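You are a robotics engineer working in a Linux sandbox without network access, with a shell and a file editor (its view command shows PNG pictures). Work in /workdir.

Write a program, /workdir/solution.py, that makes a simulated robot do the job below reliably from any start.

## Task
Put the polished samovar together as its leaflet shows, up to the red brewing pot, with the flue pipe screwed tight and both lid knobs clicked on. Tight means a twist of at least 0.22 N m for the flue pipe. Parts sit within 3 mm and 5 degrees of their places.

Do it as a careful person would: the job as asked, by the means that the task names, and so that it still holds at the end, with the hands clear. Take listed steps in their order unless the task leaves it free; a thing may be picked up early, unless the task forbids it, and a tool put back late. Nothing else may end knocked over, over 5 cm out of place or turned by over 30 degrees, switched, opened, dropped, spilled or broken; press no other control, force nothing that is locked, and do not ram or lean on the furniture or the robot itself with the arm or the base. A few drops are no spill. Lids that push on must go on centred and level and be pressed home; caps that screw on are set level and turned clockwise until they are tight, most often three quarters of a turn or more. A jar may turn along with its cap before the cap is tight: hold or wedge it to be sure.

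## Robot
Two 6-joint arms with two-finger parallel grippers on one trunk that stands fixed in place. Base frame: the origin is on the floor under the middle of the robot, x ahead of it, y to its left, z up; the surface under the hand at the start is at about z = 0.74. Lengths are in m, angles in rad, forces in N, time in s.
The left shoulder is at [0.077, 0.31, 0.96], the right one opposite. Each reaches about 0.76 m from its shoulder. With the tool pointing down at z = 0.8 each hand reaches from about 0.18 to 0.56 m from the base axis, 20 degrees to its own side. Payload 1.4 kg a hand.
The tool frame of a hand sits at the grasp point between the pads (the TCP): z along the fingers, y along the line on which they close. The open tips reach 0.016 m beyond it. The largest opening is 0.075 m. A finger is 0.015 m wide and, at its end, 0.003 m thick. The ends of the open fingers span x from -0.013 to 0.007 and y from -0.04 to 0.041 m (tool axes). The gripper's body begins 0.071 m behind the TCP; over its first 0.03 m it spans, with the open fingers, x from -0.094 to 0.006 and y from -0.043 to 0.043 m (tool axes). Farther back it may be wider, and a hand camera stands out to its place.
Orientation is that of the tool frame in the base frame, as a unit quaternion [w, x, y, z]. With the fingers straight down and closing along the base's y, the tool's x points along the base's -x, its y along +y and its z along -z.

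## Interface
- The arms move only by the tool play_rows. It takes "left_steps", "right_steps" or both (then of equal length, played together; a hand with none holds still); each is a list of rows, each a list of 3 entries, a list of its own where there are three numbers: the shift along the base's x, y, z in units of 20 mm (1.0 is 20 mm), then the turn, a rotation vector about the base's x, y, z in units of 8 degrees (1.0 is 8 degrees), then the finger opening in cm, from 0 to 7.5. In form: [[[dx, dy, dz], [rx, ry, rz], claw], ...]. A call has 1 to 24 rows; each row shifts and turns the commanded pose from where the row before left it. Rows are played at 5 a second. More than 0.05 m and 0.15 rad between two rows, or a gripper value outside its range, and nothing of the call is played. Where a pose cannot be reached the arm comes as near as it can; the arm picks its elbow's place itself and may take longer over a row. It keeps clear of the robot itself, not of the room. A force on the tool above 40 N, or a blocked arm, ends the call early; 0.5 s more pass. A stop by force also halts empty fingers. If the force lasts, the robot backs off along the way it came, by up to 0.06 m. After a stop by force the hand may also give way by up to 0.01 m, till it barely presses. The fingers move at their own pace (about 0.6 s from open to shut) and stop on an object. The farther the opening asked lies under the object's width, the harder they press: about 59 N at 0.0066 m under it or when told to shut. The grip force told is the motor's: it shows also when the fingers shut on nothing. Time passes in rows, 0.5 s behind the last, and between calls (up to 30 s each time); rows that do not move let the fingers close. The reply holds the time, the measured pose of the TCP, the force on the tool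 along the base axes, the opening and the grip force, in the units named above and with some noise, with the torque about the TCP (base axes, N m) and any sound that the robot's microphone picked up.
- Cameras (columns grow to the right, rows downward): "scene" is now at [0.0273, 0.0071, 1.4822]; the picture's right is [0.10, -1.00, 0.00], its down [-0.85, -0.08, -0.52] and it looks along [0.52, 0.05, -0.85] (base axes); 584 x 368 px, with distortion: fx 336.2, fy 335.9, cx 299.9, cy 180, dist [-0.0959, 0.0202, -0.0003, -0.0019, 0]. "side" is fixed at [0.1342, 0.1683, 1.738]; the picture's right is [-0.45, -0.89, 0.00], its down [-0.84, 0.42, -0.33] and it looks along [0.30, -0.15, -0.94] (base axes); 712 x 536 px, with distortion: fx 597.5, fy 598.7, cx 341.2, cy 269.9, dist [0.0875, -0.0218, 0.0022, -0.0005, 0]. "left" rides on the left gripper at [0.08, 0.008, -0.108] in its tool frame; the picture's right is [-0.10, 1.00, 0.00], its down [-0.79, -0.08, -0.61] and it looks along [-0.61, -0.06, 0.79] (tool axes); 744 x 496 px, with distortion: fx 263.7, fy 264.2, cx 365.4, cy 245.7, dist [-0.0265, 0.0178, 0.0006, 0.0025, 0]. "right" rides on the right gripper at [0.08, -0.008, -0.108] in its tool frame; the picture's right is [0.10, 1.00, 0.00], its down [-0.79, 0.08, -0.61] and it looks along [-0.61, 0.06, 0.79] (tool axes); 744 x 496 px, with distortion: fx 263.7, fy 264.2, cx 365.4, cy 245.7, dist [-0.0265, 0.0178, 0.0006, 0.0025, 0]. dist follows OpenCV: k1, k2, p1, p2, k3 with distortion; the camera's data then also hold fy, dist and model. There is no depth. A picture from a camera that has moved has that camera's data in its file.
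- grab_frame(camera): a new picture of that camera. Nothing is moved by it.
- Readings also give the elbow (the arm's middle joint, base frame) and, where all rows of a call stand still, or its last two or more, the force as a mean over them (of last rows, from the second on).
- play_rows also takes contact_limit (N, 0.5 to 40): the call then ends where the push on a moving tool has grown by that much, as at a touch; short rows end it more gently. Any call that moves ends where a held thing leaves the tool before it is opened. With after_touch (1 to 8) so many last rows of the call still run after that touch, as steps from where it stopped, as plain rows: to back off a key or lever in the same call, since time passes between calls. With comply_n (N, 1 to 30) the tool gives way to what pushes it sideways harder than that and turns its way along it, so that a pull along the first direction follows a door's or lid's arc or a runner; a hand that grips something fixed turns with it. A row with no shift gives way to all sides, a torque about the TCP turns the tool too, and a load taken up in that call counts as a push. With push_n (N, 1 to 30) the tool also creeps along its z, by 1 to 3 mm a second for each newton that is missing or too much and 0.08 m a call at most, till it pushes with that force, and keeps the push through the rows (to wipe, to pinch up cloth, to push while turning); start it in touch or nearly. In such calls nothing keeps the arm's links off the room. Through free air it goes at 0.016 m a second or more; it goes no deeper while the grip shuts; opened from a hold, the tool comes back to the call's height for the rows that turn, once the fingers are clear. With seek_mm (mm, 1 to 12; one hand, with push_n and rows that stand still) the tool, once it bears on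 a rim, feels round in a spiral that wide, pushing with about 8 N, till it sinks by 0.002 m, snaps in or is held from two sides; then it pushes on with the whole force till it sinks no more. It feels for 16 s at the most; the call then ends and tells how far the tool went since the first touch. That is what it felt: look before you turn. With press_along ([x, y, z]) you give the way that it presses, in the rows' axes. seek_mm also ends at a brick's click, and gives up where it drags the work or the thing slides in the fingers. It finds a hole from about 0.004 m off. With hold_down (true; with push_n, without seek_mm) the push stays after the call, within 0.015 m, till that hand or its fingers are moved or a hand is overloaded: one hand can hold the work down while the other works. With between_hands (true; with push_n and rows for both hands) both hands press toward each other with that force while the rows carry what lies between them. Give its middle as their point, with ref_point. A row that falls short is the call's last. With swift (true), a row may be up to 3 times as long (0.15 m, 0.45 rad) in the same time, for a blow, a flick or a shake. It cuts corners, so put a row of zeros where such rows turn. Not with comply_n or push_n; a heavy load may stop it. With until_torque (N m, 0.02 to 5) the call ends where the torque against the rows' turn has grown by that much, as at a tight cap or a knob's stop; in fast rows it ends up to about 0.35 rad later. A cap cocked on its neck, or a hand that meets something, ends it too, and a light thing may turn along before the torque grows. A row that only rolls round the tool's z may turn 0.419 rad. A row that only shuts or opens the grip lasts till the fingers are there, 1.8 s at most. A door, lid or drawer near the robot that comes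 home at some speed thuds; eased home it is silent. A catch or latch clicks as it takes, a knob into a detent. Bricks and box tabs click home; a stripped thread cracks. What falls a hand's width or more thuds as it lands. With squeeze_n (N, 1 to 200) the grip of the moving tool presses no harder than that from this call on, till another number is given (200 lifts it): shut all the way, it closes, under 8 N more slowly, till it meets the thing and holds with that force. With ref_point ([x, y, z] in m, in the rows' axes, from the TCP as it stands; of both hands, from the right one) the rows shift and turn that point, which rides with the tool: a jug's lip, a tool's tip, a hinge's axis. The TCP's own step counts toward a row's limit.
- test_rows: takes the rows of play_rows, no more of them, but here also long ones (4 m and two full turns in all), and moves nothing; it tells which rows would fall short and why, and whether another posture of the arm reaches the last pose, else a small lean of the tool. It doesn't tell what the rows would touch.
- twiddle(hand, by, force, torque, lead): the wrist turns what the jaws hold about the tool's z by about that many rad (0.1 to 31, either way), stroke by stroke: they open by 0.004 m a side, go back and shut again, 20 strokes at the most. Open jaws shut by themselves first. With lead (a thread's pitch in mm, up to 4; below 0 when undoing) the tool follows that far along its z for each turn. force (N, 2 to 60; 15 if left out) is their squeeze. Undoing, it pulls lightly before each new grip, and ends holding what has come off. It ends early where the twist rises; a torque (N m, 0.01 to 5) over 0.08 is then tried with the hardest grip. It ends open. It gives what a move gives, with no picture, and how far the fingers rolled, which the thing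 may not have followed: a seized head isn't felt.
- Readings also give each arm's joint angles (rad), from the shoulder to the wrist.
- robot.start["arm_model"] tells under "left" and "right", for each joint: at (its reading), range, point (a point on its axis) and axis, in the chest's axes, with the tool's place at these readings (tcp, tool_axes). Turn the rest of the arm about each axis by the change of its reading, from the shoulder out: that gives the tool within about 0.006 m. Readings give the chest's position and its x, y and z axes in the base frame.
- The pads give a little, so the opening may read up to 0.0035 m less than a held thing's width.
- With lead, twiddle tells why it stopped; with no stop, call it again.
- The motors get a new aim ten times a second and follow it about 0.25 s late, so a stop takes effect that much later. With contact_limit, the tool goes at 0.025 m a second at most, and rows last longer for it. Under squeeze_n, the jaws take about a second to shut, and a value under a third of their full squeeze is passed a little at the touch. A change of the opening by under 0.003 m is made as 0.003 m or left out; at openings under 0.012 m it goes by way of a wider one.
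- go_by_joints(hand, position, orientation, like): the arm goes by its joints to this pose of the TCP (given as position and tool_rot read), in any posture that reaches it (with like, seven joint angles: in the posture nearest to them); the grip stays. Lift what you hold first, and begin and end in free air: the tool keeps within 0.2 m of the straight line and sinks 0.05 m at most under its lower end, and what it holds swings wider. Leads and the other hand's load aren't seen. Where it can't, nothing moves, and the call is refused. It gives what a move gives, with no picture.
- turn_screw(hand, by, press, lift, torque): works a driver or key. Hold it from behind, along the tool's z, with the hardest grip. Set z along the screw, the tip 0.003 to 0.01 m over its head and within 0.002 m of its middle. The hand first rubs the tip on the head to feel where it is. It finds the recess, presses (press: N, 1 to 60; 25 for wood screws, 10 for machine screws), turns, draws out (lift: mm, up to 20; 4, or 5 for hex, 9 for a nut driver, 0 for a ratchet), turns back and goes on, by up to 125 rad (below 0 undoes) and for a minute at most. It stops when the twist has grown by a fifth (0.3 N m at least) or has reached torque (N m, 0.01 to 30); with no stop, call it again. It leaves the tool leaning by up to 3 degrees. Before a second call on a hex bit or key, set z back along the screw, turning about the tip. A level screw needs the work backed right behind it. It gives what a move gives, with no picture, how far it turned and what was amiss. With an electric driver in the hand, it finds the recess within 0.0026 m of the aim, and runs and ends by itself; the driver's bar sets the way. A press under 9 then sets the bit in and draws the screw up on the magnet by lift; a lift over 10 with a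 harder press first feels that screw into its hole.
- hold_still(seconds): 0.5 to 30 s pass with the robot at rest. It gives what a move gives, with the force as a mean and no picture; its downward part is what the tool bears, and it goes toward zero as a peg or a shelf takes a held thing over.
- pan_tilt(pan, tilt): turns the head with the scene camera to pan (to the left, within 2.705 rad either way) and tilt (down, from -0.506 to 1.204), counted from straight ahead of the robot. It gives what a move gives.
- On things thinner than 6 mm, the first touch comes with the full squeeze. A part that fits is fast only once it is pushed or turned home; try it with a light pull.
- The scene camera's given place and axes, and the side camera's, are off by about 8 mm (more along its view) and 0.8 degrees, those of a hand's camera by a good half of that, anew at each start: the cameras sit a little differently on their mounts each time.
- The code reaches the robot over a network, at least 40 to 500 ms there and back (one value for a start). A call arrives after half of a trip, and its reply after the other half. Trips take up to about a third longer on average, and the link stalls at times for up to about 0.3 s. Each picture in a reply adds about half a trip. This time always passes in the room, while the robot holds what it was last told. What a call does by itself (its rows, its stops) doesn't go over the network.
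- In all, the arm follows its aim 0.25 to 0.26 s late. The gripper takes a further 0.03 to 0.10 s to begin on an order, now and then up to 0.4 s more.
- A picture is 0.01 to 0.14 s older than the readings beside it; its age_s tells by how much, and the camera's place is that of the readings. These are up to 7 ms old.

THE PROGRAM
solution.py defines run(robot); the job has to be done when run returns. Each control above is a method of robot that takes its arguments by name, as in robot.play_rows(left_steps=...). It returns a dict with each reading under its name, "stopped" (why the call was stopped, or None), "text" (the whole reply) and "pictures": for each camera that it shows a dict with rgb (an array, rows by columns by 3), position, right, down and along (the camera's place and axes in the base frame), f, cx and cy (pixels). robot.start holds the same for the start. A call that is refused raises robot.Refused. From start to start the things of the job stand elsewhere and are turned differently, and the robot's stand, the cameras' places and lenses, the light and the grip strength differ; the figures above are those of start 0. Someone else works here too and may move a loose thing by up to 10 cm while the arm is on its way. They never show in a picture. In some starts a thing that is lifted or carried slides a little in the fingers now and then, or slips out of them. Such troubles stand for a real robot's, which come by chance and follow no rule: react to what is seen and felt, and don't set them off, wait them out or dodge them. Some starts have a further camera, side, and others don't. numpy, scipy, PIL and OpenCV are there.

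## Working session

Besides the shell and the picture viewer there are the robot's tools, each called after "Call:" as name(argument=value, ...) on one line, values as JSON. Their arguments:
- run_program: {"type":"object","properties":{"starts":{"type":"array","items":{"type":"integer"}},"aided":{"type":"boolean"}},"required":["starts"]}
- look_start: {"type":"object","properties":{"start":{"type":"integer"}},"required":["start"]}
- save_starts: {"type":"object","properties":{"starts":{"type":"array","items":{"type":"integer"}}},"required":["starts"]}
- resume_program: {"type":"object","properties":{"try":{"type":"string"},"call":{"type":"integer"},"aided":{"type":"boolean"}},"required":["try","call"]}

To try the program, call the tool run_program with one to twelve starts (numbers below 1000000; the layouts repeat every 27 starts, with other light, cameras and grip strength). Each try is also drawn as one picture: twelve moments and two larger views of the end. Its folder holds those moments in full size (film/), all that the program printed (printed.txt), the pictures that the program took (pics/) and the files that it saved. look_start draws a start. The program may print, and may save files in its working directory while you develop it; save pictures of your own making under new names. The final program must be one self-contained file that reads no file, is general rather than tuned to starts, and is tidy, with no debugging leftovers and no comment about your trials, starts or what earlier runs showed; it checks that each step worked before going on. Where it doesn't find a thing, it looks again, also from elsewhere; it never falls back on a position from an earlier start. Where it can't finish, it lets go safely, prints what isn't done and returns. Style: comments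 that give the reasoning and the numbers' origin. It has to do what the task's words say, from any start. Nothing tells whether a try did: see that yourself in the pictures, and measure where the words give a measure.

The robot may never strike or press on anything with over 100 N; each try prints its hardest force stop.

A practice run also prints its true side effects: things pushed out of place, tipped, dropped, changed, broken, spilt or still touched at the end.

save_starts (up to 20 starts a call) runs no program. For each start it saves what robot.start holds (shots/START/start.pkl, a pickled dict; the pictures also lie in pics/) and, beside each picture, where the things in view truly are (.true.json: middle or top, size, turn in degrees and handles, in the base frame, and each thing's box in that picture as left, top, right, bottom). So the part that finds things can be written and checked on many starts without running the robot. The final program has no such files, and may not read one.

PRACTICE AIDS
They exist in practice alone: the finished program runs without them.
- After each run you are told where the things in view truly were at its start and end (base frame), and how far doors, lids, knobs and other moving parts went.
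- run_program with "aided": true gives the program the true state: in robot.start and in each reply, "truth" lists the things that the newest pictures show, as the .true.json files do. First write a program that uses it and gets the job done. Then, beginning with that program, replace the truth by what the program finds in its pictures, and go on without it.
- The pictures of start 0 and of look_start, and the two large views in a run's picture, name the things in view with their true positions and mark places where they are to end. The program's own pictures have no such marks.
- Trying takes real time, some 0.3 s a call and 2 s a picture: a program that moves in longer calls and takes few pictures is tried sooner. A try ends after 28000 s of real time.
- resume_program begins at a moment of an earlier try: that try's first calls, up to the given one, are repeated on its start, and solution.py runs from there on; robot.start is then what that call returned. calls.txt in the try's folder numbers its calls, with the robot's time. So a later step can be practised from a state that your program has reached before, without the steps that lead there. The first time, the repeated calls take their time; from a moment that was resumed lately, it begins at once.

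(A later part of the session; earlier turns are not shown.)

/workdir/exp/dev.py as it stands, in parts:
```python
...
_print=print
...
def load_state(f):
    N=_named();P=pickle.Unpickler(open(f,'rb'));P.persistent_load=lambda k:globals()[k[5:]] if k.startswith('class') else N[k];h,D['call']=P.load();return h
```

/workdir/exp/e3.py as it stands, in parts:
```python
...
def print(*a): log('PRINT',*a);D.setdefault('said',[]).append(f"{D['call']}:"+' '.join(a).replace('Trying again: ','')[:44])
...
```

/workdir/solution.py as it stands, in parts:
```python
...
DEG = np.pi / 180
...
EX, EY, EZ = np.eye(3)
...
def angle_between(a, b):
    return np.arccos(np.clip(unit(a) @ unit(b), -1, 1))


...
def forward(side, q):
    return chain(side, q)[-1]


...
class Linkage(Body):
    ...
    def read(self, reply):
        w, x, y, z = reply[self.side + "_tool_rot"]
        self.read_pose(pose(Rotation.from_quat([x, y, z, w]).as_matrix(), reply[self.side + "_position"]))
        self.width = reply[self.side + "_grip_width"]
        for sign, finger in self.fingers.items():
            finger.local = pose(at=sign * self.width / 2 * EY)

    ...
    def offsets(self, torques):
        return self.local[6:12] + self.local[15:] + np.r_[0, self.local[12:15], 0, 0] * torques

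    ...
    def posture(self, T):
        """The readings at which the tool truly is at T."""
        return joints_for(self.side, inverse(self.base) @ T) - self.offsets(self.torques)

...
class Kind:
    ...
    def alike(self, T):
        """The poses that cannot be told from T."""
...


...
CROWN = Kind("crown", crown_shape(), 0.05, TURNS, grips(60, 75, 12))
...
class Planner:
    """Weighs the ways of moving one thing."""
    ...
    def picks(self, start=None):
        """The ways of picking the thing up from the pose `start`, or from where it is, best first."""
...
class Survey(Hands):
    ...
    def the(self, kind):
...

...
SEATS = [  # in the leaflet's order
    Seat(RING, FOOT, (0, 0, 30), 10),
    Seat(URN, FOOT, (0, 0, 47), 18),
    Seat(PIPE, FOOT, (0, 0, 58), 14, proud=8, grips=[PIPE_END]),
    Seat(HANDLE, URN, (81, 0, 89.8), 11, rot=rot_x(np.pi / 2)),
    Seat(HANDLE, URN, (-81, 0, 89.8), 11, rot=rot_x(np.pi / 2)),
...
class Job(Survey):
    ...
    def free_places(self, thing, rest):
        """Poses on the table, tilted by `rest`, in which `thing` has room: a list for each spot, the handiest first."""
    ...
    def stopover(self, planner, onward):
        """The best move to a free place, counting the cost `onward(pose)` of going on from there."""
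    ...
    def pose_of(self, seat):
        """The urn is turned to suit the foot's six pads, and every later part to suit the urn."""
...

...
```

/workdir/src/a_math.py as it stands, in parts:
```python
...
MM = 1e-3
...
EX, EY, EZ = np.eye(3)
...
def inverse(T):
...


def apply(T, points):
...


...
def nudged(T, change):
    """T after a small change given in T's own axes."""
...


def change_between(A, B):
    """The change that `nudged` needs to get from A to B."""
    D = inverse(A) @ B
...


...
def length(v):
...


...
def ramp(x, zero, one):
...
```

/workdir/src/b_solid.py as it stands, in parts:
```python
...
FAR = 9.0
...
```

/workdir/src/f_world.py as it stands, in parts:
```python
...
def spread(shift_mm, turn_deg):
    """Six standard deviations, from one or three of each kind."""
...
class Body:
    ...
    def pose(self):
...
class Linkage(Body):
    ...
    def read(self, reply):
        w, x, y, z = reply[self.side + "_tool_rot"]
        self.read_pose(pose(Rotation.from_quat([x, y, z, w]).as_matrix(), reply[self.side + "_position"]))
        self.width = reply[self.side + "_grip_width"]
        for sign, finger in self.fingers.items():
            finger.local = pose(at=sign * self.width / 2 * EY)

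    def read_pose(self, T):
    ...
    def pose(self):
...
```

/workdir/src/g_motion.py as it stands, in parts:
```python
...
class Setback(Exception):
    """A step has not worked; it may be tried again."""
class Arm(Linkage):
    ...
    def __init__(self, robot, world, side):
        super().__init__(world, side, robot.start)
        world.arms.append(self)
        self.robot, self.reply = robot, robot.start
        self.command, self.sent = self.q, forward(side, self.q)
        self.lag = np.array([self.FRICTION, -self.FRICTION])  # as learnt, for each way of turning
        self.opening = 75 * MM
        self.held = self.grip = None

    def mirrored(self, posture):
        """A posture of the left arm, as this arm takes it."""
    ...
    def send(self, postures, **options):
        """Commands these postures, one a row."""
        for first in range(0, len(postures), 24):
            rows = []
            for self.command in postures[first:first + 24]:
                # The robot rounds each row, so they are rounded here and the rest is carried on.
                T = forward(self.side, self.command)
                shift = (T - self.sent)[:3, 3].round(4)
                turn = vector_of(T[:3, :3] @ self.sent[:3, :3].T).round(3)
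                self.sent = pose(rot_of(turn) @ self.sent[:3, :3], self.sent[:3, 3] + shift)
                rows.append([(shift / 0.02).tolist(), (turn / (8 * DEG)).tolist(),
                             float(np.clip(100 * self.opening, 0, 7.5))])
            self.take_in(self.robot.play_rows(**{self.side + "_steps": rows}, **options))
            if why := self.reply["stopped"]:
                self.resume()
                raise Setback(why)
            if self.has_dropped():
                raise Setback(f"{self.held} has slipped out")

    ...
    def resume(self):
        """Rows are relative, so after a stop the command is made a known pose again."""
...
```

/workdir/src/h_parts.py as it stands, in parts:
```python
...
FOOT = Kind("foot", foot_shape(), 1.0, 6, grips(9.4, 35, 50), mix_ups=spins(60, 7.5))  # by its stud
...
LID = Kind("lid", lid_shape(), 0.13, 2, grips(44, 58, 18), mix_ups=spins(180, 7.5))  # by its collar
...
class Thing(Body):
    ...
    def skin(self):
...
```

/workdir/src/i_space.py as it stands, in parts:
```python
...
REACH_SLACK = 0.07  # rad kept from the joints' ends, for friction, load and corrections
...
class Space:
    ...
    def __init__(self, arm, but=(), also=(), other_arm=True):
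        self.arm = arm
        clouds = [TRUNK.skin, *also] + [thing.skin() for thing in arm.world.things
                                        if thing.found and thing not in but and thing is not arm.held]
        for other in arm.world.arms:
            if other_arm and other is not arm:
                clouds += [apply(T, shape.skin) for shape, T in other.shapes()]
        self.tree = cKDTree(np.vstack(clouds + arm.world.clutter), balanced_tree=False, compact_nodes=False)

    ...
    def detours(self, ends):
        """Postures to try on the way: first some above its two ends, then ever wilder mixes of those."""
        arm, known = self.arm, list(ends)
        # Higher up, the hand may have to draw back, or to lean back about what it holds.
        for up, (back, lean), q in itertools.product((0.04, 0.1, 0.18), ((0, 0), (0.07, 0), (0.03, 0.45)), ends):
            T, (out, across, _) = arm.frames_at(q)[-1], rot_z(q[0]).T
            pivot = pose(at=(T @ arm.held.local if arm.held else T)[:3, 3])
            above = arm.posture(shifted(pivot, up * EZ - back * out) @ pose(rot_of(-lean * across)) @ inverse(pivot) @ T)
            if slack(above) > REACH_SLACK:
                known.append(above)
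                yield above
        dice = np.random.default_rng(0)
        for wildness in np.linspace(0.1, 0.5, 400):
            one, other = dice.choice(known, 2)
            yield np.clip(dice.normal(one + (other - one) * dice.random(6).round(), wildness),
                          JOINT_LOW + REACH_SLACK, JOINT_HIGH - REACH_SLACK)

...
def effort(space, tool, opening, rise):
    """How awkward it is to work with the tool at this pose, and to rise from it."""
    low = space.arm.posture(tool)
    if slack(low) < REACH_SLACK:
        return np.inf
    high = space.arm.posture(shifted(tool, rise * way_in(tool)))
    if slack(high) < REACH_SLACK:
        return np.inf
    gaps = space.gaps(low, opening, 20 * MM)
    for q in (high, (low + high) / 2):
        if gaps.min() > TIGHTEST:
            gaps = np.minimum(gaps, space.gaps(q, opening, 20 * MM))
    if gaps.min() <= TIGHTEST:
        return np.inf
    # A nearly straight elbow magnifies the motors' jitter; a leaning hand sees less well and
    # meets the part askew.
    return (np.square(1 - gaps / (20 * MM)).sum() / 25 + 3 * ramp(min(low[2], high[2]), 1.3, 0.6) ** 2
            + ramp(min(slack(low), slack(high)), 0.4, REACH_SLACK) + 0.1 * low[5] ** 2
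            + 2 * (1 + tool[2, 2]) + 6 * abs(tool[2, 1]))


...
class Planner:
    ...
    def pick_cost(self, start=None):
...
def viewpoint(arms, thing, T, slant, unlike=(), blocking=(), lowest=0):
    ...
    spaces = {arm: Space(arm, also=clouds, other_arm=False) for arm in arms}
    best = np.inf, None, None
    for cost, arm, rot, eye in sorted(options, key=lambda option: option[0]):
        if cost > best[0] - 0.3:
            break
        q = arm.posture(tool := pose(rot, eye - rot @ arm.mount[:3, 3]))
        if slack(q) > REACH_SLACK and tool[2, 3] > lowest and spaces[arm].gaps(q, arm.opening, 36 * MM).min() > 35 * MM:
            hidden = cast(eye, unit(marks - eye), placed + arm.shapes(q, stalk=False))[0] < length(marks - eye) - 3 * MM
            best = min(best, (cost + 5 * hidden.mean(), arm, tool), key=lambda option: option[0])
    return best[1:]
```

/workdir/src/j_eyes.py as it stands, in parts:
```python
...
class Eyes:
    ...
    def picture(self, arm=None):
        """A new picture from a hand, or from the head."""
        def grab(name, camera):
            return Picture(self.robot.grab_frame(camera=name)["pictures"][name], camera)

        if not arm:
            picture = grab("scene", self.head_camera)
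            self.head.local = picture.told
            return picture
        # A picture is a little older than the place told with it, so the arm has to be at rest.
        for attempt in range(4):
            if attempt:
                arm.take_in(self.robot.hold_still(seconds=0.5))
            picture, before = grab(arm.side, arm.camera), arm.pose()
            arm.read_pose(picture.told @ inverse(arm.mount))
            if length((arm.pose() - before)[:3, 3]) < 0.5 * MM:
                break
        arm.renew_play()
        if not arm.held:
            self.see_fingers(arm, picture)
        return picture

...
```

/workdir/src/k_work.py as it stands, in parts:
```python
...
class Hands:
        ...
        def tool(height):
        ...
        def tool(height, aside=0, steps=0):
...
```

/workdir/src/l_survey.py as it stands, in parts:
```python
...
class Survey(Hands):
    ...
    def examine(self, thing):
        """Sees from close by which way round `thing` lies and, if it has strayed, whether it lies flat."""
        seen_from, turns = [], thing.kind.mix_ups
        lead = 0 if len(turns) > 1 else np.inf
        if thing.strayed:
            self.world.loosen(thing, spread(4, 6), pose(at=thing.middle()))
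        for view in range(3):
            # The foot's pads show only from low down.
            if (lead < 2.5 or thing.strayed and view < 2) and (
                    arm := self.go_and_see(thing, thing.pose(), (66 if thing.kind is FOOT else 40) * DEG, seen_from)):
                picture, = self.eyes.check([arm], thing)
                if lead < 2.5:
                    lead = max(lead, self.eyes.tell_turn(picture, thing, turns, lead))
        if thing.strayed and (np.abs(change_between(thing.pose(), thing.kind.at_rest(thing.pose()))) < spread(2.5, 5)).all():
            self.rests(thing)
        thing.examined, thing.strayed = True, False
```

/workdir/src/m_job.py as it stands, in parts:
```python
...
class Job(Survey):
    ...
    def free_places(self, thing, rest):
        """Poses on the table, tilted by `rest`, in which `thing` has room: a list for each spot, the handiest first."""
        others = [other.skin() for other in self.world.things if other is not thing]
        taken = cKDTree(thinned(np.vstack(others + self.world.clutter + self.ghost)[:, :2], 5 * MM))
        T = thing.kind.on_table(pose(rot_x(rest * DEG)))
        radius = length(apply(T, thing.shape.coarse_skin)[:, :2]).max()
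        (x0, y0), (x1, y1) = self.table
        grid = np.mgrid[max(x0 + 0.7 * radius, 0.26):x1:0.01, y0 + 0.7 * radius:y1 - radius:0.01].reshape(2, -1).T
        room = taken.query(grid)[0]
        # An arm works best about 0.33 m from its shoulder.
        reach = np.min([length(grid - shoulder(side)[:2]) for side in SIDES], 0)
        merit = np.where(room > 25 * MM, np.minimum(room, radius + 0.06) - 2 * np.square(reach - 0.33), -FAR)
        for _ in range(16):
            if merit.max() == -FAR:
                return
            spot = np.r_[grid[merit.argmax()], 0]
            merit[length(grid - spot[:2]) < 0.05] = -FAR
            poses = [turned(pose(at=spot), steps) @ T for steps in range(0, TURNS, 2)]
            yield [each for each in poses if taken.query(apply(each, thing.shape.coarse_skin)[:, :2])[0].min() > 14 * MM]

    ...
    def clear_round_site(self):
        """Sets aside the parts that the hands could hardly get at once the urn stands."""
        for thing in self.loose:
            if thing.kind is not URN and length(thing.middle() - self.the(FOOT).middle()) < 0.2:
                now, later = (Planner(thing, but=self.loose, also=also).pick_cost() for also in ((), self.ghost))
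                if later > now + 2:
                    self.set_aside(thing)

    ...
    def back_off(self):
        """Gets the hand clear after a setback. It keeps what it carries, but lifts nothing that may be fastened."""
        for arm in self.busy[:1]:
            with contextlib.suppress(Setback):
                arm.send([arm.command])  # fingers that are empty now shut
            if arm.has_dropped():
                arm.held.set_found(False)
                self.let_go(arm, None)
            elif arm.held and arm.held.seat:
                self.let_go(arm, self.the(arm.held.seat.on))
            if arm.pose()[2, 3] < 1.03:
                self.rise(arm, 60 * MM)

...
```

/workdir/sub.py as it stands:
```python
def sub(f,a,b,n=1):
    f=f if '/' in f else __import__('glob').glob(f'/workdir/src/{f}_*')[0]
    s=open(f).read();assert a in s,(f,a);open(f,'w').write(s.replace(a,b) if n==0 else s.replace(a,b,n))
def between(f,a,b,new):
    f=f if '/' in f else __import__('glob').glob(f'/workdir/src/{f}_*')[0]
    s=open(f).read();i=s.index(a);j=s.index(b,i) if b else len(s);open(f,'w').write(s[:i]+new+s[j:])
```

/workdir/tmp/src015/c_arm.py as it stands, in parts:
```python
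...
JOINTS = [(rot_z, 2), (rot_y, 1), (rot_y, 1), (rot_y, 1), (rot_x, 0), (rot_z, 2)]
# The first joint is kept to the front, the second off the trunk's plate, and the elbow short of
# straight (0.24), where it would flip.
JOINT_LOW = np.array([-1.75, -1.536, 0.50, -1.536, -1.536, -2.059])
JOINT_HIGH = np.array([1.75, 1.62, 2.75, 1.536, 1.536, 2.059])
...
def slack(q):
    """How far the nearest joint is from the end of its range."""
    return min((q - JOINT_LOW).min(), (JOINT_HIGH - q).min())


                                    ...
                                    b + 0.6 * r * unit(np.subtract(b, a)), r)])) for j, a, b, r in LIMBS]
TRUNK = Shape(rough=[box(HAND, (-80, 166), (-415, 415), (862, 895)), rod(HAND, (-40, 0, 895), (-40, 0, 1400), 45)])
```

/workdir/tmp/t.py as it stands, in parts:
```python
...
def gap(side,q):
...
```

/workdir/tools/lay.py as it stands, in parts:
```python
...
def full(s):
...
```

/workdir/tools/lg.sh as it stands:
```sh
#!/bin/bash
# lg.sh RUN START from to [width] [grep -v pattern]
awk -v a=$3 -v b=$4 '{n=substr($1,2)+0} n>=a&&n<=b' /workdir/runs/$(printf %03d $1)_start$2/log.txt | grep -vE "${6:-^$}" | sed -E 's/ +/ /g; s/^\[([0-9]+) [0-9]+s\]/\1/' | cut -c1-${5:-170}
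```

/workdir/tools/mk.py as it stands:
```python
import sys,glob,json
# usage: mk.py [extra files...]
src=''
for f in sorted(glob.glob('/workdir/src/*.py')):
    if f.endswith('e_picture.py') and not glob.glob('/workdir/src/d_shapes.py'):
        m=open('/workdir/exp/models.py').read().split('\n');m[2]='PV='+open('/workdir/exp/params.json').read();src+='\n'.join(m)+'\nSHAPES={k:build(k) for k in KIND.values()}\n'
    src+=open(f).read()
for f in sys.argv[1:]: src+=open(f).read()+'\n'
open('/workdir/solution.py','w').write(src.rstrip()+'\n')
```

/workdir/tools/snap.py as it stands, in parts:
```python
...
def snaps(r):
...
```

View /workdir/tmp/a.png

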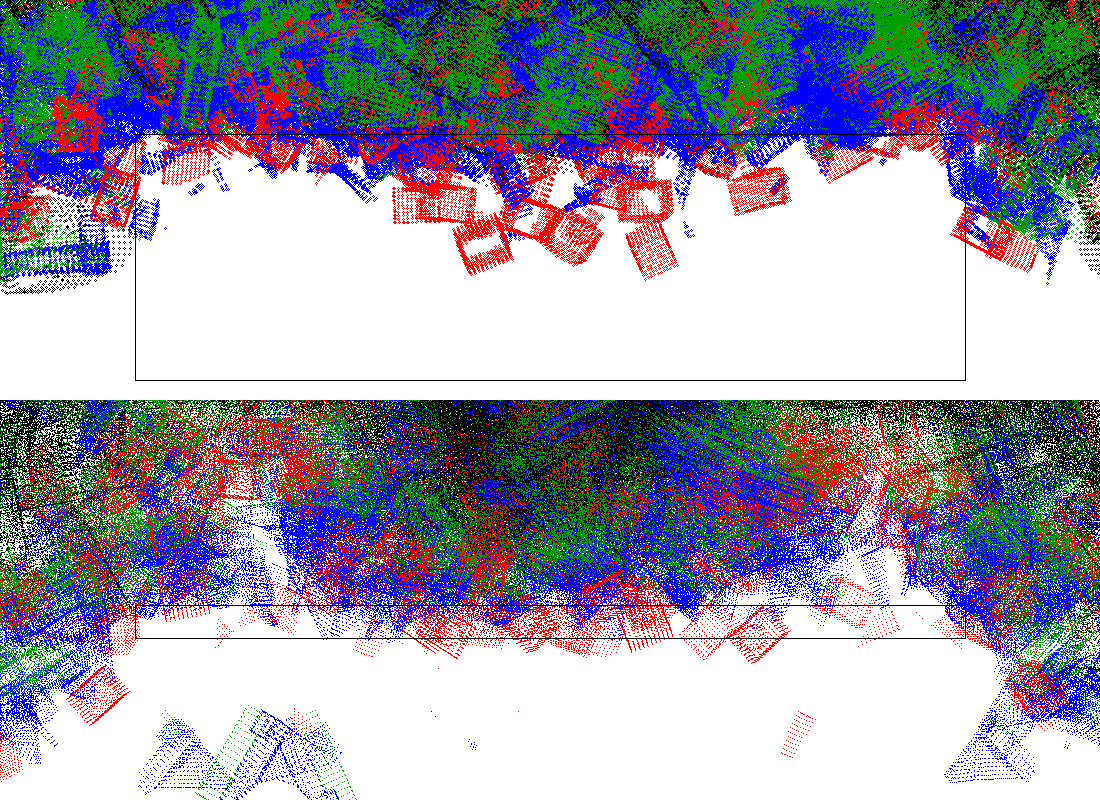

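```bash
cd /workdir && export OMP_NUM_THREADS=1; python tools/mk.py exp/dev.py exp/e3.py; cat > tmp/t3.py <<'E'
exec(open('tmp/t.py').read().split("if __name__")[0])
os.chdir('/workdir/tmp/fake');exec(open('/workdir/solution.py').read())
h=load_state('/workdir/runs/017_start1/state_10crown.pkl');a=h.arms[0];F=snaps('17.1')[1149];q=a.posture(F['tool'])
np.set_printoptions(precision=3)
_print(q,gap('left',q),gap('left',q+a.offsets(a.torques)),a.local[:12]/np.r_[U,[DEG]*6],F['tool'][:3,3],forward('left',q)[:3,3])
for s in (4,6,9,10,13):
    h=load_state(f'/workdir/runs/017_start{s}/state_3pipe.pkl');_print(s,[(a.local[:6]/U).round(1) for a in h.arms])
E
python tmp/t3.py
```

```text
[-1.193  0.861  1.32   0.743  0.058  0.107] (np.float64(0.0019447121177317839), 'f', 0, (168, -144, 860)) (np.float64(0.007156421693559095), 'f', 0, (173, -145, 855)) [-1.157  0.383  0.519 -0.013 -1.037  0.204  0.319  0.334  0.16  -0.421 -0.445  0.363] [ 0.234 -0.128  0.795] [ 0.227 -0.134  0.797]
4 [array([13.6,  1.8, -5.5,  0.3, -1. ,  0.3]), array([ 2.1,  6.8, -1.4,  0.1, -1.3,  0.1])]
6 [array([-4.1,  2.5,  1.4, -0.1, -1.1,  0.1]), array([-1.1,  1.1, -0.1, -0.2, -1.1, -0.1])]
9 [array([-8.8,  1.2,  1.3,  0.2, -1.4,  0. ]), array([ 1.4, -1.3,  0.1, -0.1, -0.7, -0.2])]
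10 [array([ 9.4, -6.3, -0.7, -0.1, -1.2, -0.1]), array([ 4.6, -7. ,  0.5, -0.5, -1. , -0. ])]
13 [array([16.3,  1.7,  0.3,  0.1, -1.5,  0.1]), array([21.6,  0.4, -1.8, -0.4, -0.3, -0.4])]
```

```bash
cd /workdir && export OMP_NUM_THREADS=1 && python - <<'E'
from sub import *
sub('c','''    """How far the nearest joint is from the end of its range."""
    return min((q - JOINT_LOW).min(), (JOINT_HIGH - q).min())''','''    """How far the nearest joint is from the end of its range, or the elbow from folding the hand onto the upper arm."""
    return min((q - JOINT_LOW).min(), (JOINT_HIGH - q).min(), 2.8 - q[2] - q[3] / 2)''')
sub('c',"(-415, 415), (862, 895))","(-415, 415), (740, 895))")
sub('c',"JOINT_LOW = np.array([-1.75, -1.536,","JOINT_LOW = np.array([-1.75, -0.75,")
sub('c',"the second off the trunk's plate,","the second off the trunk,")
sub('i',"""        clouds = [TRUNK.skin, *also] + [thing.skin() for thing in arm.world.things
                                        if thing.found and thing not in but and thing is not arm.held]""",
"""        clouds = [apply(arm.base, TRUNK.skin) + 8 * MM * EX, *also]  # the robot itself stops short of its trunk
        clouds += [thing.skin() for thing in arm.world.things if thing.found and thing not in but and thing is not arm.held]""")
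sub('i',"""            yield np.clip(dice.normal(one + (other - one) * dice.random(6).round(), wildness),
                          JOINT_LOW + REACH_SLACK, JOINT_HIGH - REACH_SLACK)""","""            q = dice.normal(one + (other - one) * dice.random(6).round(), wildness)
            if slack(q := np.clip(q, JOINT_LOW + REACH_SLACK, JOINT_HIGH - REACH_SLACK)) > REACH_SLACK / 2:
                yield q""")
sub('g',"""            if why := self.reply["stopped"]:
                self.resume()
                raise Setback(why)""","""            if self.reply["stopped"] or "short by" in self.reply["text"]:
                why = self.reply["stopped"] or f"the {self.side} hand falls short"
                self.resume()
                raise Setback(why)""")
sub('g',"        self.held = self.grip = None\n","        self.held = self.grip = None\n        self.balked = []  # the tool's poses at setbacks\n")
sub('i',"""            + 2 * (1 + tool[2, 2]) + 6 * abs(tool[2, 1]))""","""            + 2 * (1 + tool[2, 2]) + 6 * abs(tool[2, 1])
            + sum(2 * (length(change_between(T, tool) / spread(80, 25)) < 1) for T in space.arm.balked))""")
sub('m',"""            with contextlib.suppress(Setback):
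                arm.send([arm.command])""","""            arm.balked.append(arm.pose())
            with contextlib.suppress(Setback):
                arm.send([arm.command])""")
sub('/workdir/src/j_eyes.py',"""            picture, before = grab(arm.side, arm.camera), arm.pose()
            arm.read_pose(picture.told @ inverse(arm.mount))
            if length((arm.pose() - before)[:3, 3]) < 0.5 * MM:
                break
""","""            picture = grab(arm.side, arm.camera)
            off = change_between(arm.reading @ arm.mount, picture.told)
            if length(off[:3]) < 2.5 * MM:
                arm.mount = nudged(arm.mount, 0.05 * off)  # single readings are rounded; their mean is not
                break
        arm.read_pose(picture.told @ inverse(arm.mount))
""")
sub('f',"""        self.read_pose(pose(Rotation.from_quat([x, y, z, w]).as_matrix(), reply[self.side + "_position"]))""","""        self.reading = pose(Rotation.from_quat([x, y, z, w]).as_matrix(), reply[self.side + "_position"])
        self.read_pose(self.reading)""")
sub('i',"best = min(best, (cost + 5 * hidden.mean(), arm, tool)","best = min(best, (cost + 5 * hidden.mean() + ramp(q[2], 1.1, 0.6), arm, tool)")
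E
tools/lg.sh 17 6 1250 1381 330 "glide|HOLD|way|VIEW|SITS" | head -24
```

```text
1251 look r urn63 pipe57 urn70 pipe75 | lid q72 d0.1,0.0 [394.1 97.2 893.5] t0.1 true [382. 97.] [893. 919.] t0 y-40.0 | knob q78 d0.6,0.6 [360.3 125.7 906.2] t0.8 true [349. 125.] [906. 925.] t0 y69.0
1251 === STATE 9knob cpu 68
1251 MOVE knob left cost 0.9 tilt 24 w 18 from [ 349.1 -137.8] to [427.8 69. 906.5]
1261 look l pot55 knob0 | knob q0 d0.0,0.0 [ 349.1 -137.7 739.8] t0.0 true [357. -67.] [740. 759.] t0 y-142.0
1261 PRINT Trying again: something has been moved
1266 look s urn66 pipe70 lid74 hold74 foot82 pot65 key57 hand66 crow70 hand59 knob82 cap79 | FIND knob [367.1 -67.5 749.5]
1275 look l urn56 key46 | knob q82 d1.7,0.3 [368.8 -67.6 739.5] t0.3 true [357. -67.] [740. 759.] t0 y-142.0
1285 look r pot71 urn68 | knob q81 d0.7,0.7 [368.4 -67.4 740. ] t1.0 true [357. -67.] [740. 759.] t0 y-142.0
1285 MOVE knob left cost 0.9 tilt 24 w 18 from [368.3 -67.3] to [427.8 68.4 906.5]
1295 look l key53 urn45 foot71 crow70 pot59 knob81
1303 look l key44 urn43 foot71 crow68 | knob q80 d0.2,0.0 [368.4 -67.5 739.9] t0.0 true [357. -67.] [740. 759.] t0 y-142.0
1312 look l key45 urn43 foot68 crow68 | knob q80 d0.0,0.1 [368.4 -67.5 739.9] t0.0 true [357. -67.] [740. 759.] t0 y-142.0
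1316 opening 8.0 width 16.5 59.7
1324 look l key51 urn47 | knob q72 d0.2,0.6 [367.7 -66.5 778.9] t0.6 true [357. -67.] [778. 797.] t0 y-142.0
1334 look l 
1340 look r urn67 pipe73 urn70 pot73 | lid q71 d0.0,0.0 [394.6 96.5 893.5] t0.1 true [382. 97.] [893. 919.] t0 y-40.0 | knob q76 d0.9,2.3 [430. 64.8 938.5] t2.6 true [418. 65.] [938. 958.] t1 y-136.0
1352 look l 
1358 look r urn68 pipe72 urn70 pot74 | lid q71 d0.0,0.0 [394.6 96.5 893.5] t0.1 true [382. 97.] [893. 919.] t0 y-40.0 | knob q72 d0.3,1.2 [428.5 67.9 920.6] t1.3 true [417. 68.] [920. 940.] t2 y-136.0
1361 bear 3 z 907.4 [3.7, -4.0, 2.6]
1362 bear 8 z 906.4 [-0.8, -0.2, 6.4]
1363 SOUND heard: snap ['stopped', 'text', 't', 'chest position', 'chest axes', 'head pan, tilt', 'heard', 'truth', 'pictures']
1363 bear 12 z 905.0 [1.2, -0.2, 12.0]
1364 bear 2 z 905.8 [-0.4, -0.4, 2.8]
1366 opening 30.0 width 30.5 0.1
```

```bash
cd /workdir && grep -E "TURN pipe|FIND pipe|MOVE pipe" runs/017_start13/log.txt | sed -E 's/look.*(\| (TURN|FIND) pipe[^|]*).*/\1/' | cut -c1-150; grep -ho "TURN pipe lead [0-9.]*" runs/017_*/log.txt | tr '\n' ';'; tools/lg.sh 17 10 1000 1270 130 "HOLD|way|SITS|look" | grep -A200 "STATE 5" | head -48
```

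```text
[4 9s] | FIND pipe [639.9  60.6 757. ] 
[59 86s] | TURN pipe lead 3.0 yaw 161
[354 386s] MOVE pipe left cost 1.3 tilt 43 w 34 from [637.1  59.1] to [337.4 235.5 740. ]
[438 470s] MOVE pipe left cost 0.9 tilt 0 w 34 from [339.2 234.8] to [367.4  49.2 797.7]
[2360 2882s] | FIND pipe NO
[2362 2890s] | TURN pipe lead 13.8 yaw -72
[2364 2894s] | TURN pipe lead 6.8 yaw -109
TURN pipe lead 17.5;TURN pipe lead 6.8;TURN pipe lead 14.1;TURN pipe lead 3.0;TURN pipe lead 13.8;TURN pipe lead 6.8;TURN pipe lead 14.6;TURN pipe lead 13.9;TURN pipe lead 13.3;
```

```bash
cd /workdir && export OMP_NUM_THREADS=1 && tools/lg.sh 17 6 1367 1384 200 "glide|HOLD|way|VIEW|SITS|look"; grep -E "STATE|MOVE handle|PRINT" runs/017_start10/log.txt | cut -c1-130 | tail -16 | head -9; tools/lg.sh 17 13 55 59 300; python tools/snap.py "17.13:59:pipe 17.13:59:" 600 14 0
```

```text
1381 === STATE 10crown cpu 74
1381 PRINT Trying again: no hand can take the crown to its place
1383 PRINT Trying again: no hand can take the crown to its place
[443 529s] === STATE 3pipe cpu 38
[525 632s] PRINT Trying again: stopped in row 7 (left hand): the held thing left the tool; the commanded pose is now the measured 
[538 650s] PRINT Trying again: the flue pipe is not where it should be
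[934 1104s] === STATE 4handle cpu 60
[934 1104s] MOVE handle right cost 5.7 tilt 47 w 17 from [665.6 -86. ] to [405.1 -22.5 877.3]
[979 1160s] === STATE 5handle cpu 63
[1018 1213s] MOVE handle right cost 7.1 tilt 43 w 17 from [ 667.5 -146.5] to [313.6 184.5 748.4]
[1265 1475s] PRINT Trying again: the handle does not go in
[1267 1479s] PRINT Trying again: no hand can take the handle to its place
56 HOLD
58 HOLD
59 look l foot83 lid77 | pipe q61 d2.3,0.3 [702.5 38.1 756.7] t89.9 true [619. 63.] [740. 774.] t90 y-19.0 | TURN pipe lead 3.0 yaw 161
59 VIEW urn left d 0.24 el 50 apart [] cpu 0.0
59 way l 2 [ 0.4 0.6 1.4 1. 0. -0.7]
```

View /workdir/tmp/a.png

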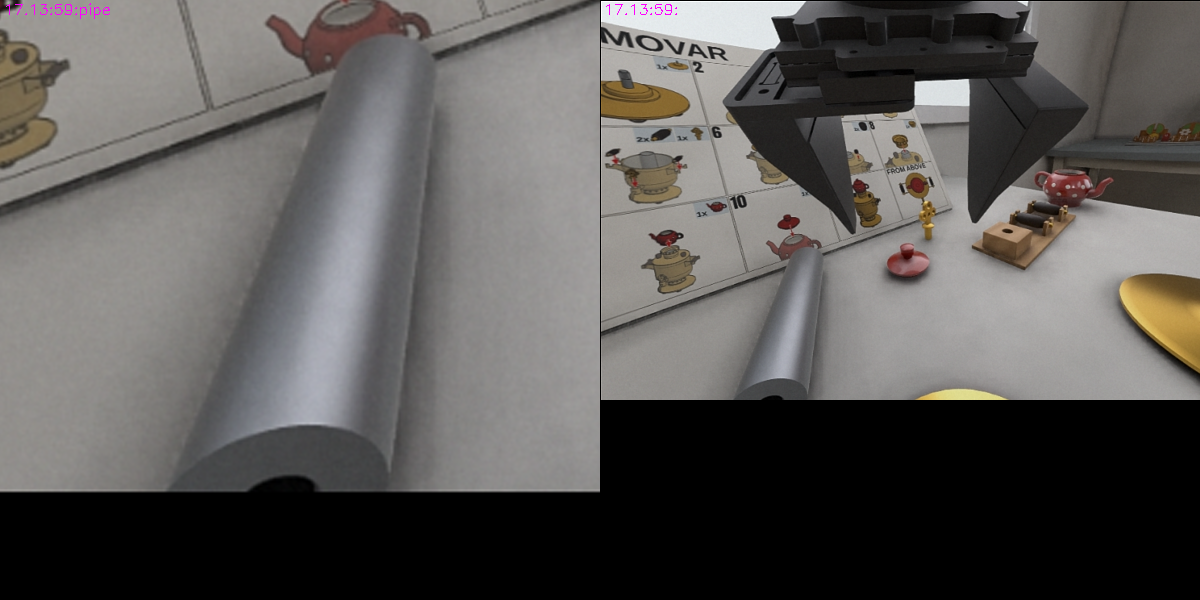

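```bash
cd /workdir && export OMP_NUM_THREADS=1 && python - <<'E'
from sub import *
sub('i',"""            best = min(best, (cost + 5 * hidden.mean() + ramp(q[2], 1.1, 0.6), arm, tool), key=lambda option: option[0])""",
"""            seen = apply(inverse(tool @ arm.mount), marks)
            cut_off = (np.abs(seen[:, :2]) > seen[:, 2:] * [1.25, 0.83]).any()  # a little inside the picture's edges
            cost += 5 * hidden.mean() + 3 * cut_off + ramp(q[2], 1.1, 0.6)
            best = min(best, (cost, arm, tool), key=lambda option: option[0])""")
sub('l',"        lead = 0 if len(turns) > 1 else np.inf\n","        lead = 0 if len(turns) > 1 else np.inf\n        enough = 2.5 if thing.kind in (FOOT, LID) else 8  # about half of what a good view gives\n")
sub('l',"lead < 2.5","lead < enough",0)
E
tools/lg.sh 17 10 979 1100 250 "HOLD|way|SITS|look . $" | head -40
```

```text
979 look rl pipe62 lid77 pipe67 foot76 | urn q63 d0.0,0.1 [344.8 31.2 787.4] t0.2 true [320. 16.] [787. 899.] t0 y-42.0 | handle q66 d0.9,0.5 [406.5 -22.3 877.6] t89.6 true [401. -16.] [865. 889.] t40 y-42.0
979 === STATE 5handle cpu 63
979 MOVE key right cost 2.7 tilt 47 w 5 from [ 532.3 -155.5] to [385.5 246.4 740. ]
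984 look r key65 lid69 hold71 hand59 cap68
985 glide r err [ 0.7 -0.1 -3.8] z 812.1 [0.2, -0.1, 1.4] L
986 glide r err [ 0.2 0. -1.8] z 814.1 [1.2, 0.1, -2.2] L
987 look r pot15 lid66 hold70 | key q65 d0.1,0.1 [ 532.7 -154.6 740.1] t0.3 true [ 525. -148.] [740. 795.] t0 y-155.0
988 glide r err [1. 0.1 0.1] z 783.4 [-1.6, -1.4, 2.1] L
989 glide r err [0.5 0.2 0.6] z 783.9 [-0.2, 0.7, -2.4] L
994 opening 0.0 width 4.6 54.0
995 glide r err [ 0.4 0.4 -0. ] z 780.0 [-1.5, -0.5, -2.2] 
996 look r lid69 hold73 | key q71 d0.5,0.9 [ 533.3 -154.7 780.3] t0.8 true [ 526. -148.] [780. 835.] t0 y-154.0
998 VIEW key left d 0.26 el 36 apart [87] cpu 0.2
1001 look rl crow71 cap55 crow77 hold77 | key q76 d0.2,0.3 [380.9 245.5 758.8] t0.4 true [373. 251.] [759. 814.] t0 y-150.0
1002 glide r err [ 2.8 -0.9 6.2] z 751.2 [0.6, 0.1, 2.3] L
1003 glide r err [ 0.8 -0.8 0.1] z 745.1 [0.5, -0.1, -0.6] L
1009 look rl crow72 cap58 crow77 hold76 | key q77 d0.1,0.1 [386.3 245. 745.3] t0.2 true [378. 251.] [745. 800.] t0 y-151.0
1010 glide r err [2. 1.9 4.8] z 743.3 [0.3, -0.5, 0.9] 
1011 glide r err [-0.2 1.3 1.9] z 740.4 [-1.0, -2.8, 0.8] 
1012 bear 3 z 739.6 [3.1, 7.3, 1.9]
1015 opening 34.0 width 33.5 0.1
1016 glide r err [-1.3 0.1 -1.4] z 822.4 [-0.3, -1.0, -1.9] 
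1018 look rl crow71 cap54 crow78 hold77 | key q67 d1.9,0.9 [386.5 249.1 740. ] t0.4 true [378. 255.] [740. 795.] t0 y-151.0
1018 MOVE handle right cost 7.1 tilt 43 w 17 from [ 667.5 -146.5] to [313.6 184.5 748.4]
1027 look r hold66 hand65
1028 glide r err [-3.7 -1.1 -8.3] z 778.2 [-3.1, -0.8, 0.4] L
1029 glide r err [ 0.1 0. -3.2] z 783.4 [3.9, 1.4, -1.4] L
1036 look r hold67 | handle q63 d1.1,0.8 [ 666.5 -146.5 757.6] t90.7 true [ 661. -139.] [746. 767.] t15 y-88.0
1037 glide r err [1.9 0.1 1.1] z 767.8 [-1.5, -0.6, 1.6] L
1038 glide r err [0.5 0.3 0. ] z 766.7 [2.2, 0.8, -0.4] L
1041 opening 7.0 width 15.3 53.3
1042 glide r err [2.4 1.3 1.4] z 799.0 [-0.8, 0.1, -2.5] 
1049 look r hold65 | handle q63 d0.8,0.3 [ 669.3 -145.7 799.5] t91.0 true [ 664. -138.] [788. 810.] t15 y-88.0
1052 VIEW handle left d 0.25 el 50 apart [90] cpu 0.3
1067 look l urn54 foot53 cap79 key70 | handle q72 d0.6,0.5 [340.1 197.8 795.9] t89.9 true [333. 204.] [784. 806.] t20 y-85.0
1068 glide r err [27.6 13.3 30. ] z 783.4 [0.6, -2.1, 1.1] L
1069 glide r err [27.3 11.5 27.1] z 780.6 [-0.3, -1.2, -0.1] L
1070 glide r err [27.5 12.1 25.3] z 778.8 [-0.2, 0.2, 0.0] L
1071 glide r err [27.2 15.7 27.1] z 780.5 [-0.6, -3.6, -0.2] L
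1081 look l urn53 foot47 cap79 key71 | handle q67 d0.0,0.1 [340.3 200.5 780.1] t91.0 true [333. 207.] [768. 791.] t20 y-84.0
```

```bash
cd /workdir && export OMP_NUM_THREADS=1; python tools/mk.py exp/dev.py exp/e3.py; cat > tools/st.py <<'E'
"""exec this to get load_state and a plan drawing"""
import os,sys;os.environ['OMP_NUM_THREADS']=os.environ['OPENBLAS_NUM_THREADS']='1';os.makedirs('/workdir/tmp/st',exist_ok=True);os.chdir('/workdir/tmp/st')
exec(compile(open('/workdir/solution.py').read(),'/workdir/solution.py','exec'));print=_print
import glob
def state(run,start,name):
    h=load_state(glob.glob(f'/workdir/runs/{run:03d}_start{start}/state_{name}*.pkl')[0])
    for a in h.arms: a.__dict__.setdefault('balked',[])
    return h
def plan(h,extra=(),out='/workdir/tmp/a.png'):
    im=np.full((640,1000,3),255,np.uint8)
    for P,c in [(TRUNK.skin,(0,0,0))]+[(P,(0,200,0)) for P in h.world.clutter]+[(P,(255,200,200)) for P in h.ghost]+[(t.skin(),(0,120,220)) for t in h.world.things if t.found]+[(P,(200,0,200)) for P in extra]:
        im[np.clip(640-P[:,0]*700,0,639).astype(int),np.clip(630-P[:,1]*700,0,999).astype(int)]=c
    if h.table is not None: cv2.rectangle(im,*[(int(630-y*700),int(640-x*700)) for x,y in h.table],(120,120,120))
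    cv2.imwrite(out,im);return im
E
cat > tmp/t.py <<'E'
exec(open('tools/st.py').read())
h=state(17,6,'2urn');t=h.the(CROWN)
for also in ((),h.ghost):
    P=Planner(t,but=h.loose,also=also).picks();print(len(P),[(p.arm.side,round(p.cost,1)) for p in P[:4]])
h=state(17,6,'10');t=h.the(CROWN);pl=Planner(t);P=pl.picks();print(len(P),[(p.arm.side,round(p.cost,1),round(angle_between(p.tool[:3,2],-EZ)/DEG)) for p in P[:6]])
print(pl.best(P,CROWN.alike(h.pose_of(SEATS[9])),.035),h.stopover(pl,lambda T:0).cost,[len(x) for x in h.free_places(t,0)])
print([(T[:2,3]*1e3,pl.best(pl.picks(T),CROWN.alike(h.pose_of(SEATS[9])),.035).cost) for T,*_ in itertools.islice(h.free_places(t,0),3)],h.pose_of(SEATS[9]))
plan(h)
E
python tmp/t.py
```

```text
185 [('right', np.float64(0.1)), ('right', np.float64(0.1)), ('right', np.float64(0.1)), ('right', np.float64(0.1))]
3 [('right', np.float64(0.6)), ('right', np.float64(0.7)), ('right', np.float64(1.0))]
1 [('right', np.float64(0.8), 15)]
Move(cost=inf, arm=None, grip=None, tool=None, goal=None) inf [12, 12, 12, 12, 12, 12, 12, 12, 12, 12, 12, 12, 12, 12, 12, 12]
[(array([371.6, 409.8]), np.float64(0.41025778731768237)), (array([391.6, 299.8]), np.float64(0.39215878234462676)), (array([351.6, 459.8]), np.float64(0.38951021026826743))] [[ 0.8  0.6  0.   0.4]
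 [-0.6  0.8  0.   0.1]
 [ 0.   0.   1.   0.9]
 [ 0.   0.   0.   1. ]]
```

View /workdir/tmp/a.png

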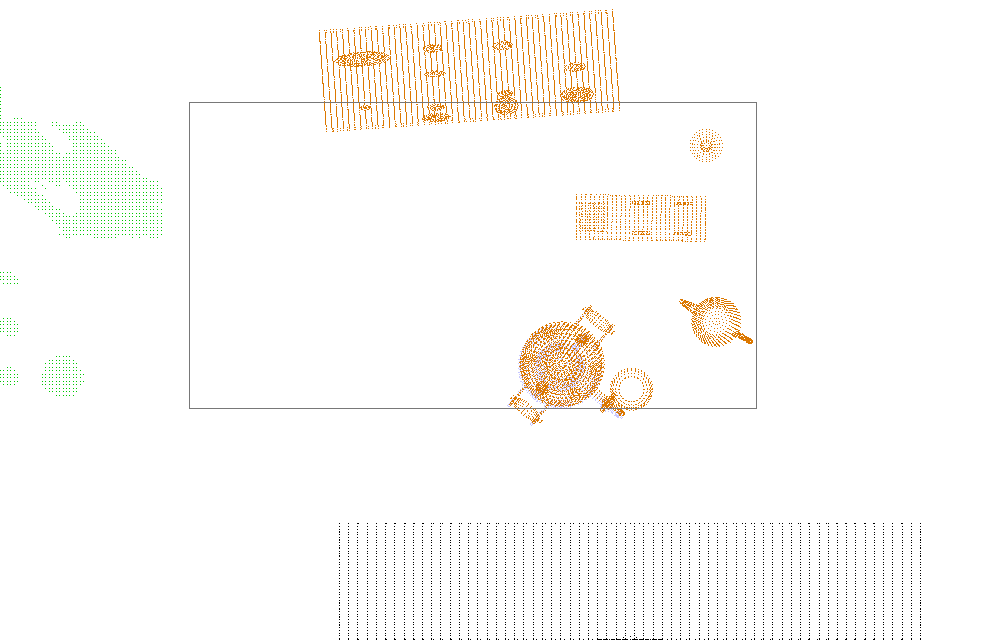

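```bash
cd /workdir && export OMP_NUM_THREADS=1 && python - <<'E'
from sub import *
sub('m',"""        for _ in range(16):
            if merit.max() == -FAR:
                return
""","""        while merit.max() > -FAR:
""")
sub('m',"""                now, later = (Planner(thing, but=self.loose, also=also).pick_cost() for also in ((), self.ghost))
                if later > now + 2:
""","""                now, later = (Planner(thing, but=self.loose, also=also).picks() for also in ((), self.ghost))
                if now and (len(later) < len(now) / 6 or later[0].cost > now[0].cost + 2):
""")
E
sed -n '/STATE 11pot/,/STATE 12/p' runs/017_start1/log.txt | grep -vE "HOLD|way|look . $" | sed -E 's/ +/ /g; s/look.*\| pot/pot/' | tail -14 | cut -c1-140; grep -h " END" runs/017_start{1,9,6}/log.txt | sed -E 's/.*END//; s/ +/ /g; s/tilt.*//' | grep -vE "[0-9]{2}\." | tr '\n' ';'
```

```text
[1351 1460s] glide r err [-1.2 0.1 -0.4] z 953.1 [-1.7, -2.1, -3.2] L
[1352 1460s] glide r err [-0.3 -0.2 -0.1] z 953.4 [-1.3, -1.6, -2.5] L
[1360 1464s] pot q60 d0.0,0.0 [336.8 27.7 953.9] t0.2 true [334. 24.] [ 953. 1011.] t0 y-40.0
[1361 1466s] glide r err [0.4 0.4 0.8] z 954.3 [-2.3, -3.0, -2.1] L
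[1369 1470s] pot q60 d0.0,0.0 [337.6 27.6 954.4] t0.1 true [335. 24.] [ 954. 1012.] t0 y-41.0
[1370 1473s] glide r err [ 0. -0.3 -3.3] z 944.1 [2.5, 2.8, 0.9] 
[1371 1474s] glide r err [-0.5 0.3 1.9] z 941.9 [3.5, 2.7, 0.5] 
[1372 1475s] bear 3 z 941.4 [0.0, 1.2, 2.0]
[1374 1478s] opening 75.0 width 75.2 0.0
[1375 1480s] glide r err [0.2 0.4 3.9] z 1032.2 [-4.3, -3.6, -3.3] 
[1389 1488s] pot q64 d0.9,1.3 [336.8 27.4 941.6] t0.1 true [335. 24.] [941. 999.] t0 y-40.0
[1389 1488s] SITS pot [-0.3 -1.2 0.1 -0. 0.1 0.4]
[1389 1488s] SITS pot [-0.3 -1.2 0.1 -0. 0.1 0.4]
[1389 1488s] === STATE 12cap cpu 82
 ring [0. 0. 0.] yaw 0 ; urn [ 0.1 -2.1 0. ] yaw 0 ; pipe [0. 0. 0.] yaw 0 ; key [-0.4 -0.5 0. ] yaw 1 ; handle [-0.9 -0.6 0. ] yaw 0 ; handle [-0.7 -2.1 0. ] yaw 0 ; lid [-0.1 -1.4 0. ] yaw 1 ; knob [-0.1 -0.2 0. ] yaw 0 ; knob [ 0.6 -1.9 0. ] yaw 0 ; crown [-0.1 -1.4 0. ] yaw 0 ; pot [-2.9 -2.1 0. ] yaw 1 ; cap [-0.9 -2.1 0. ] yaw 0 ; foot [0. 0. 0.] yaw 1 ; ring [-0.6 0.8 0. ] yaw 0 ; urn [-0.9 -2.1 0. ] yaw 0 ; pipe [0. 0. 0.] yaw 0 ; key [ 0.2 -0.1 0. ] yaw 2 ; handle [-1.2 1.6 0. ] yaw 0 ; handle [-0.1 -0. 0. ] yaw 0 ; lid [0. 0. 0.] yaw 1 ; knob [0.2 1. 0. ] yaw 0 ; knob [-0. 0.4 0. ] yaw 0 ; crown [ 0.6 -0.8 0. ] yaw 0 ; pot [-2. 0. 0.] yaw -1 ; cap [0.8 0.6 0. ] yaw 0 ; foot [0. 0. 0.] yaw -2 ; ring [0. 0. 0.] yaw 0 ; urn [-1.6 -1.3 0. ] yaw 0 ; pipe [0. 0. 0.] yaw 0 ; key [-2.5 1.7 0. ] yaw 2 ; handle [-0.7 -0.6 0. ] yaw 0 ; handle [-2.2 -0.5 0. ] yaw 0 ; lid [-0.6 0.8 0. ] yaw -1 ; knob [-0.6 0.4 0. ] yaw 0 ; knob [0.1 1.8 0. ] yaw 0 ; foot [0. 0. 0.] yaw 0 ;
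```

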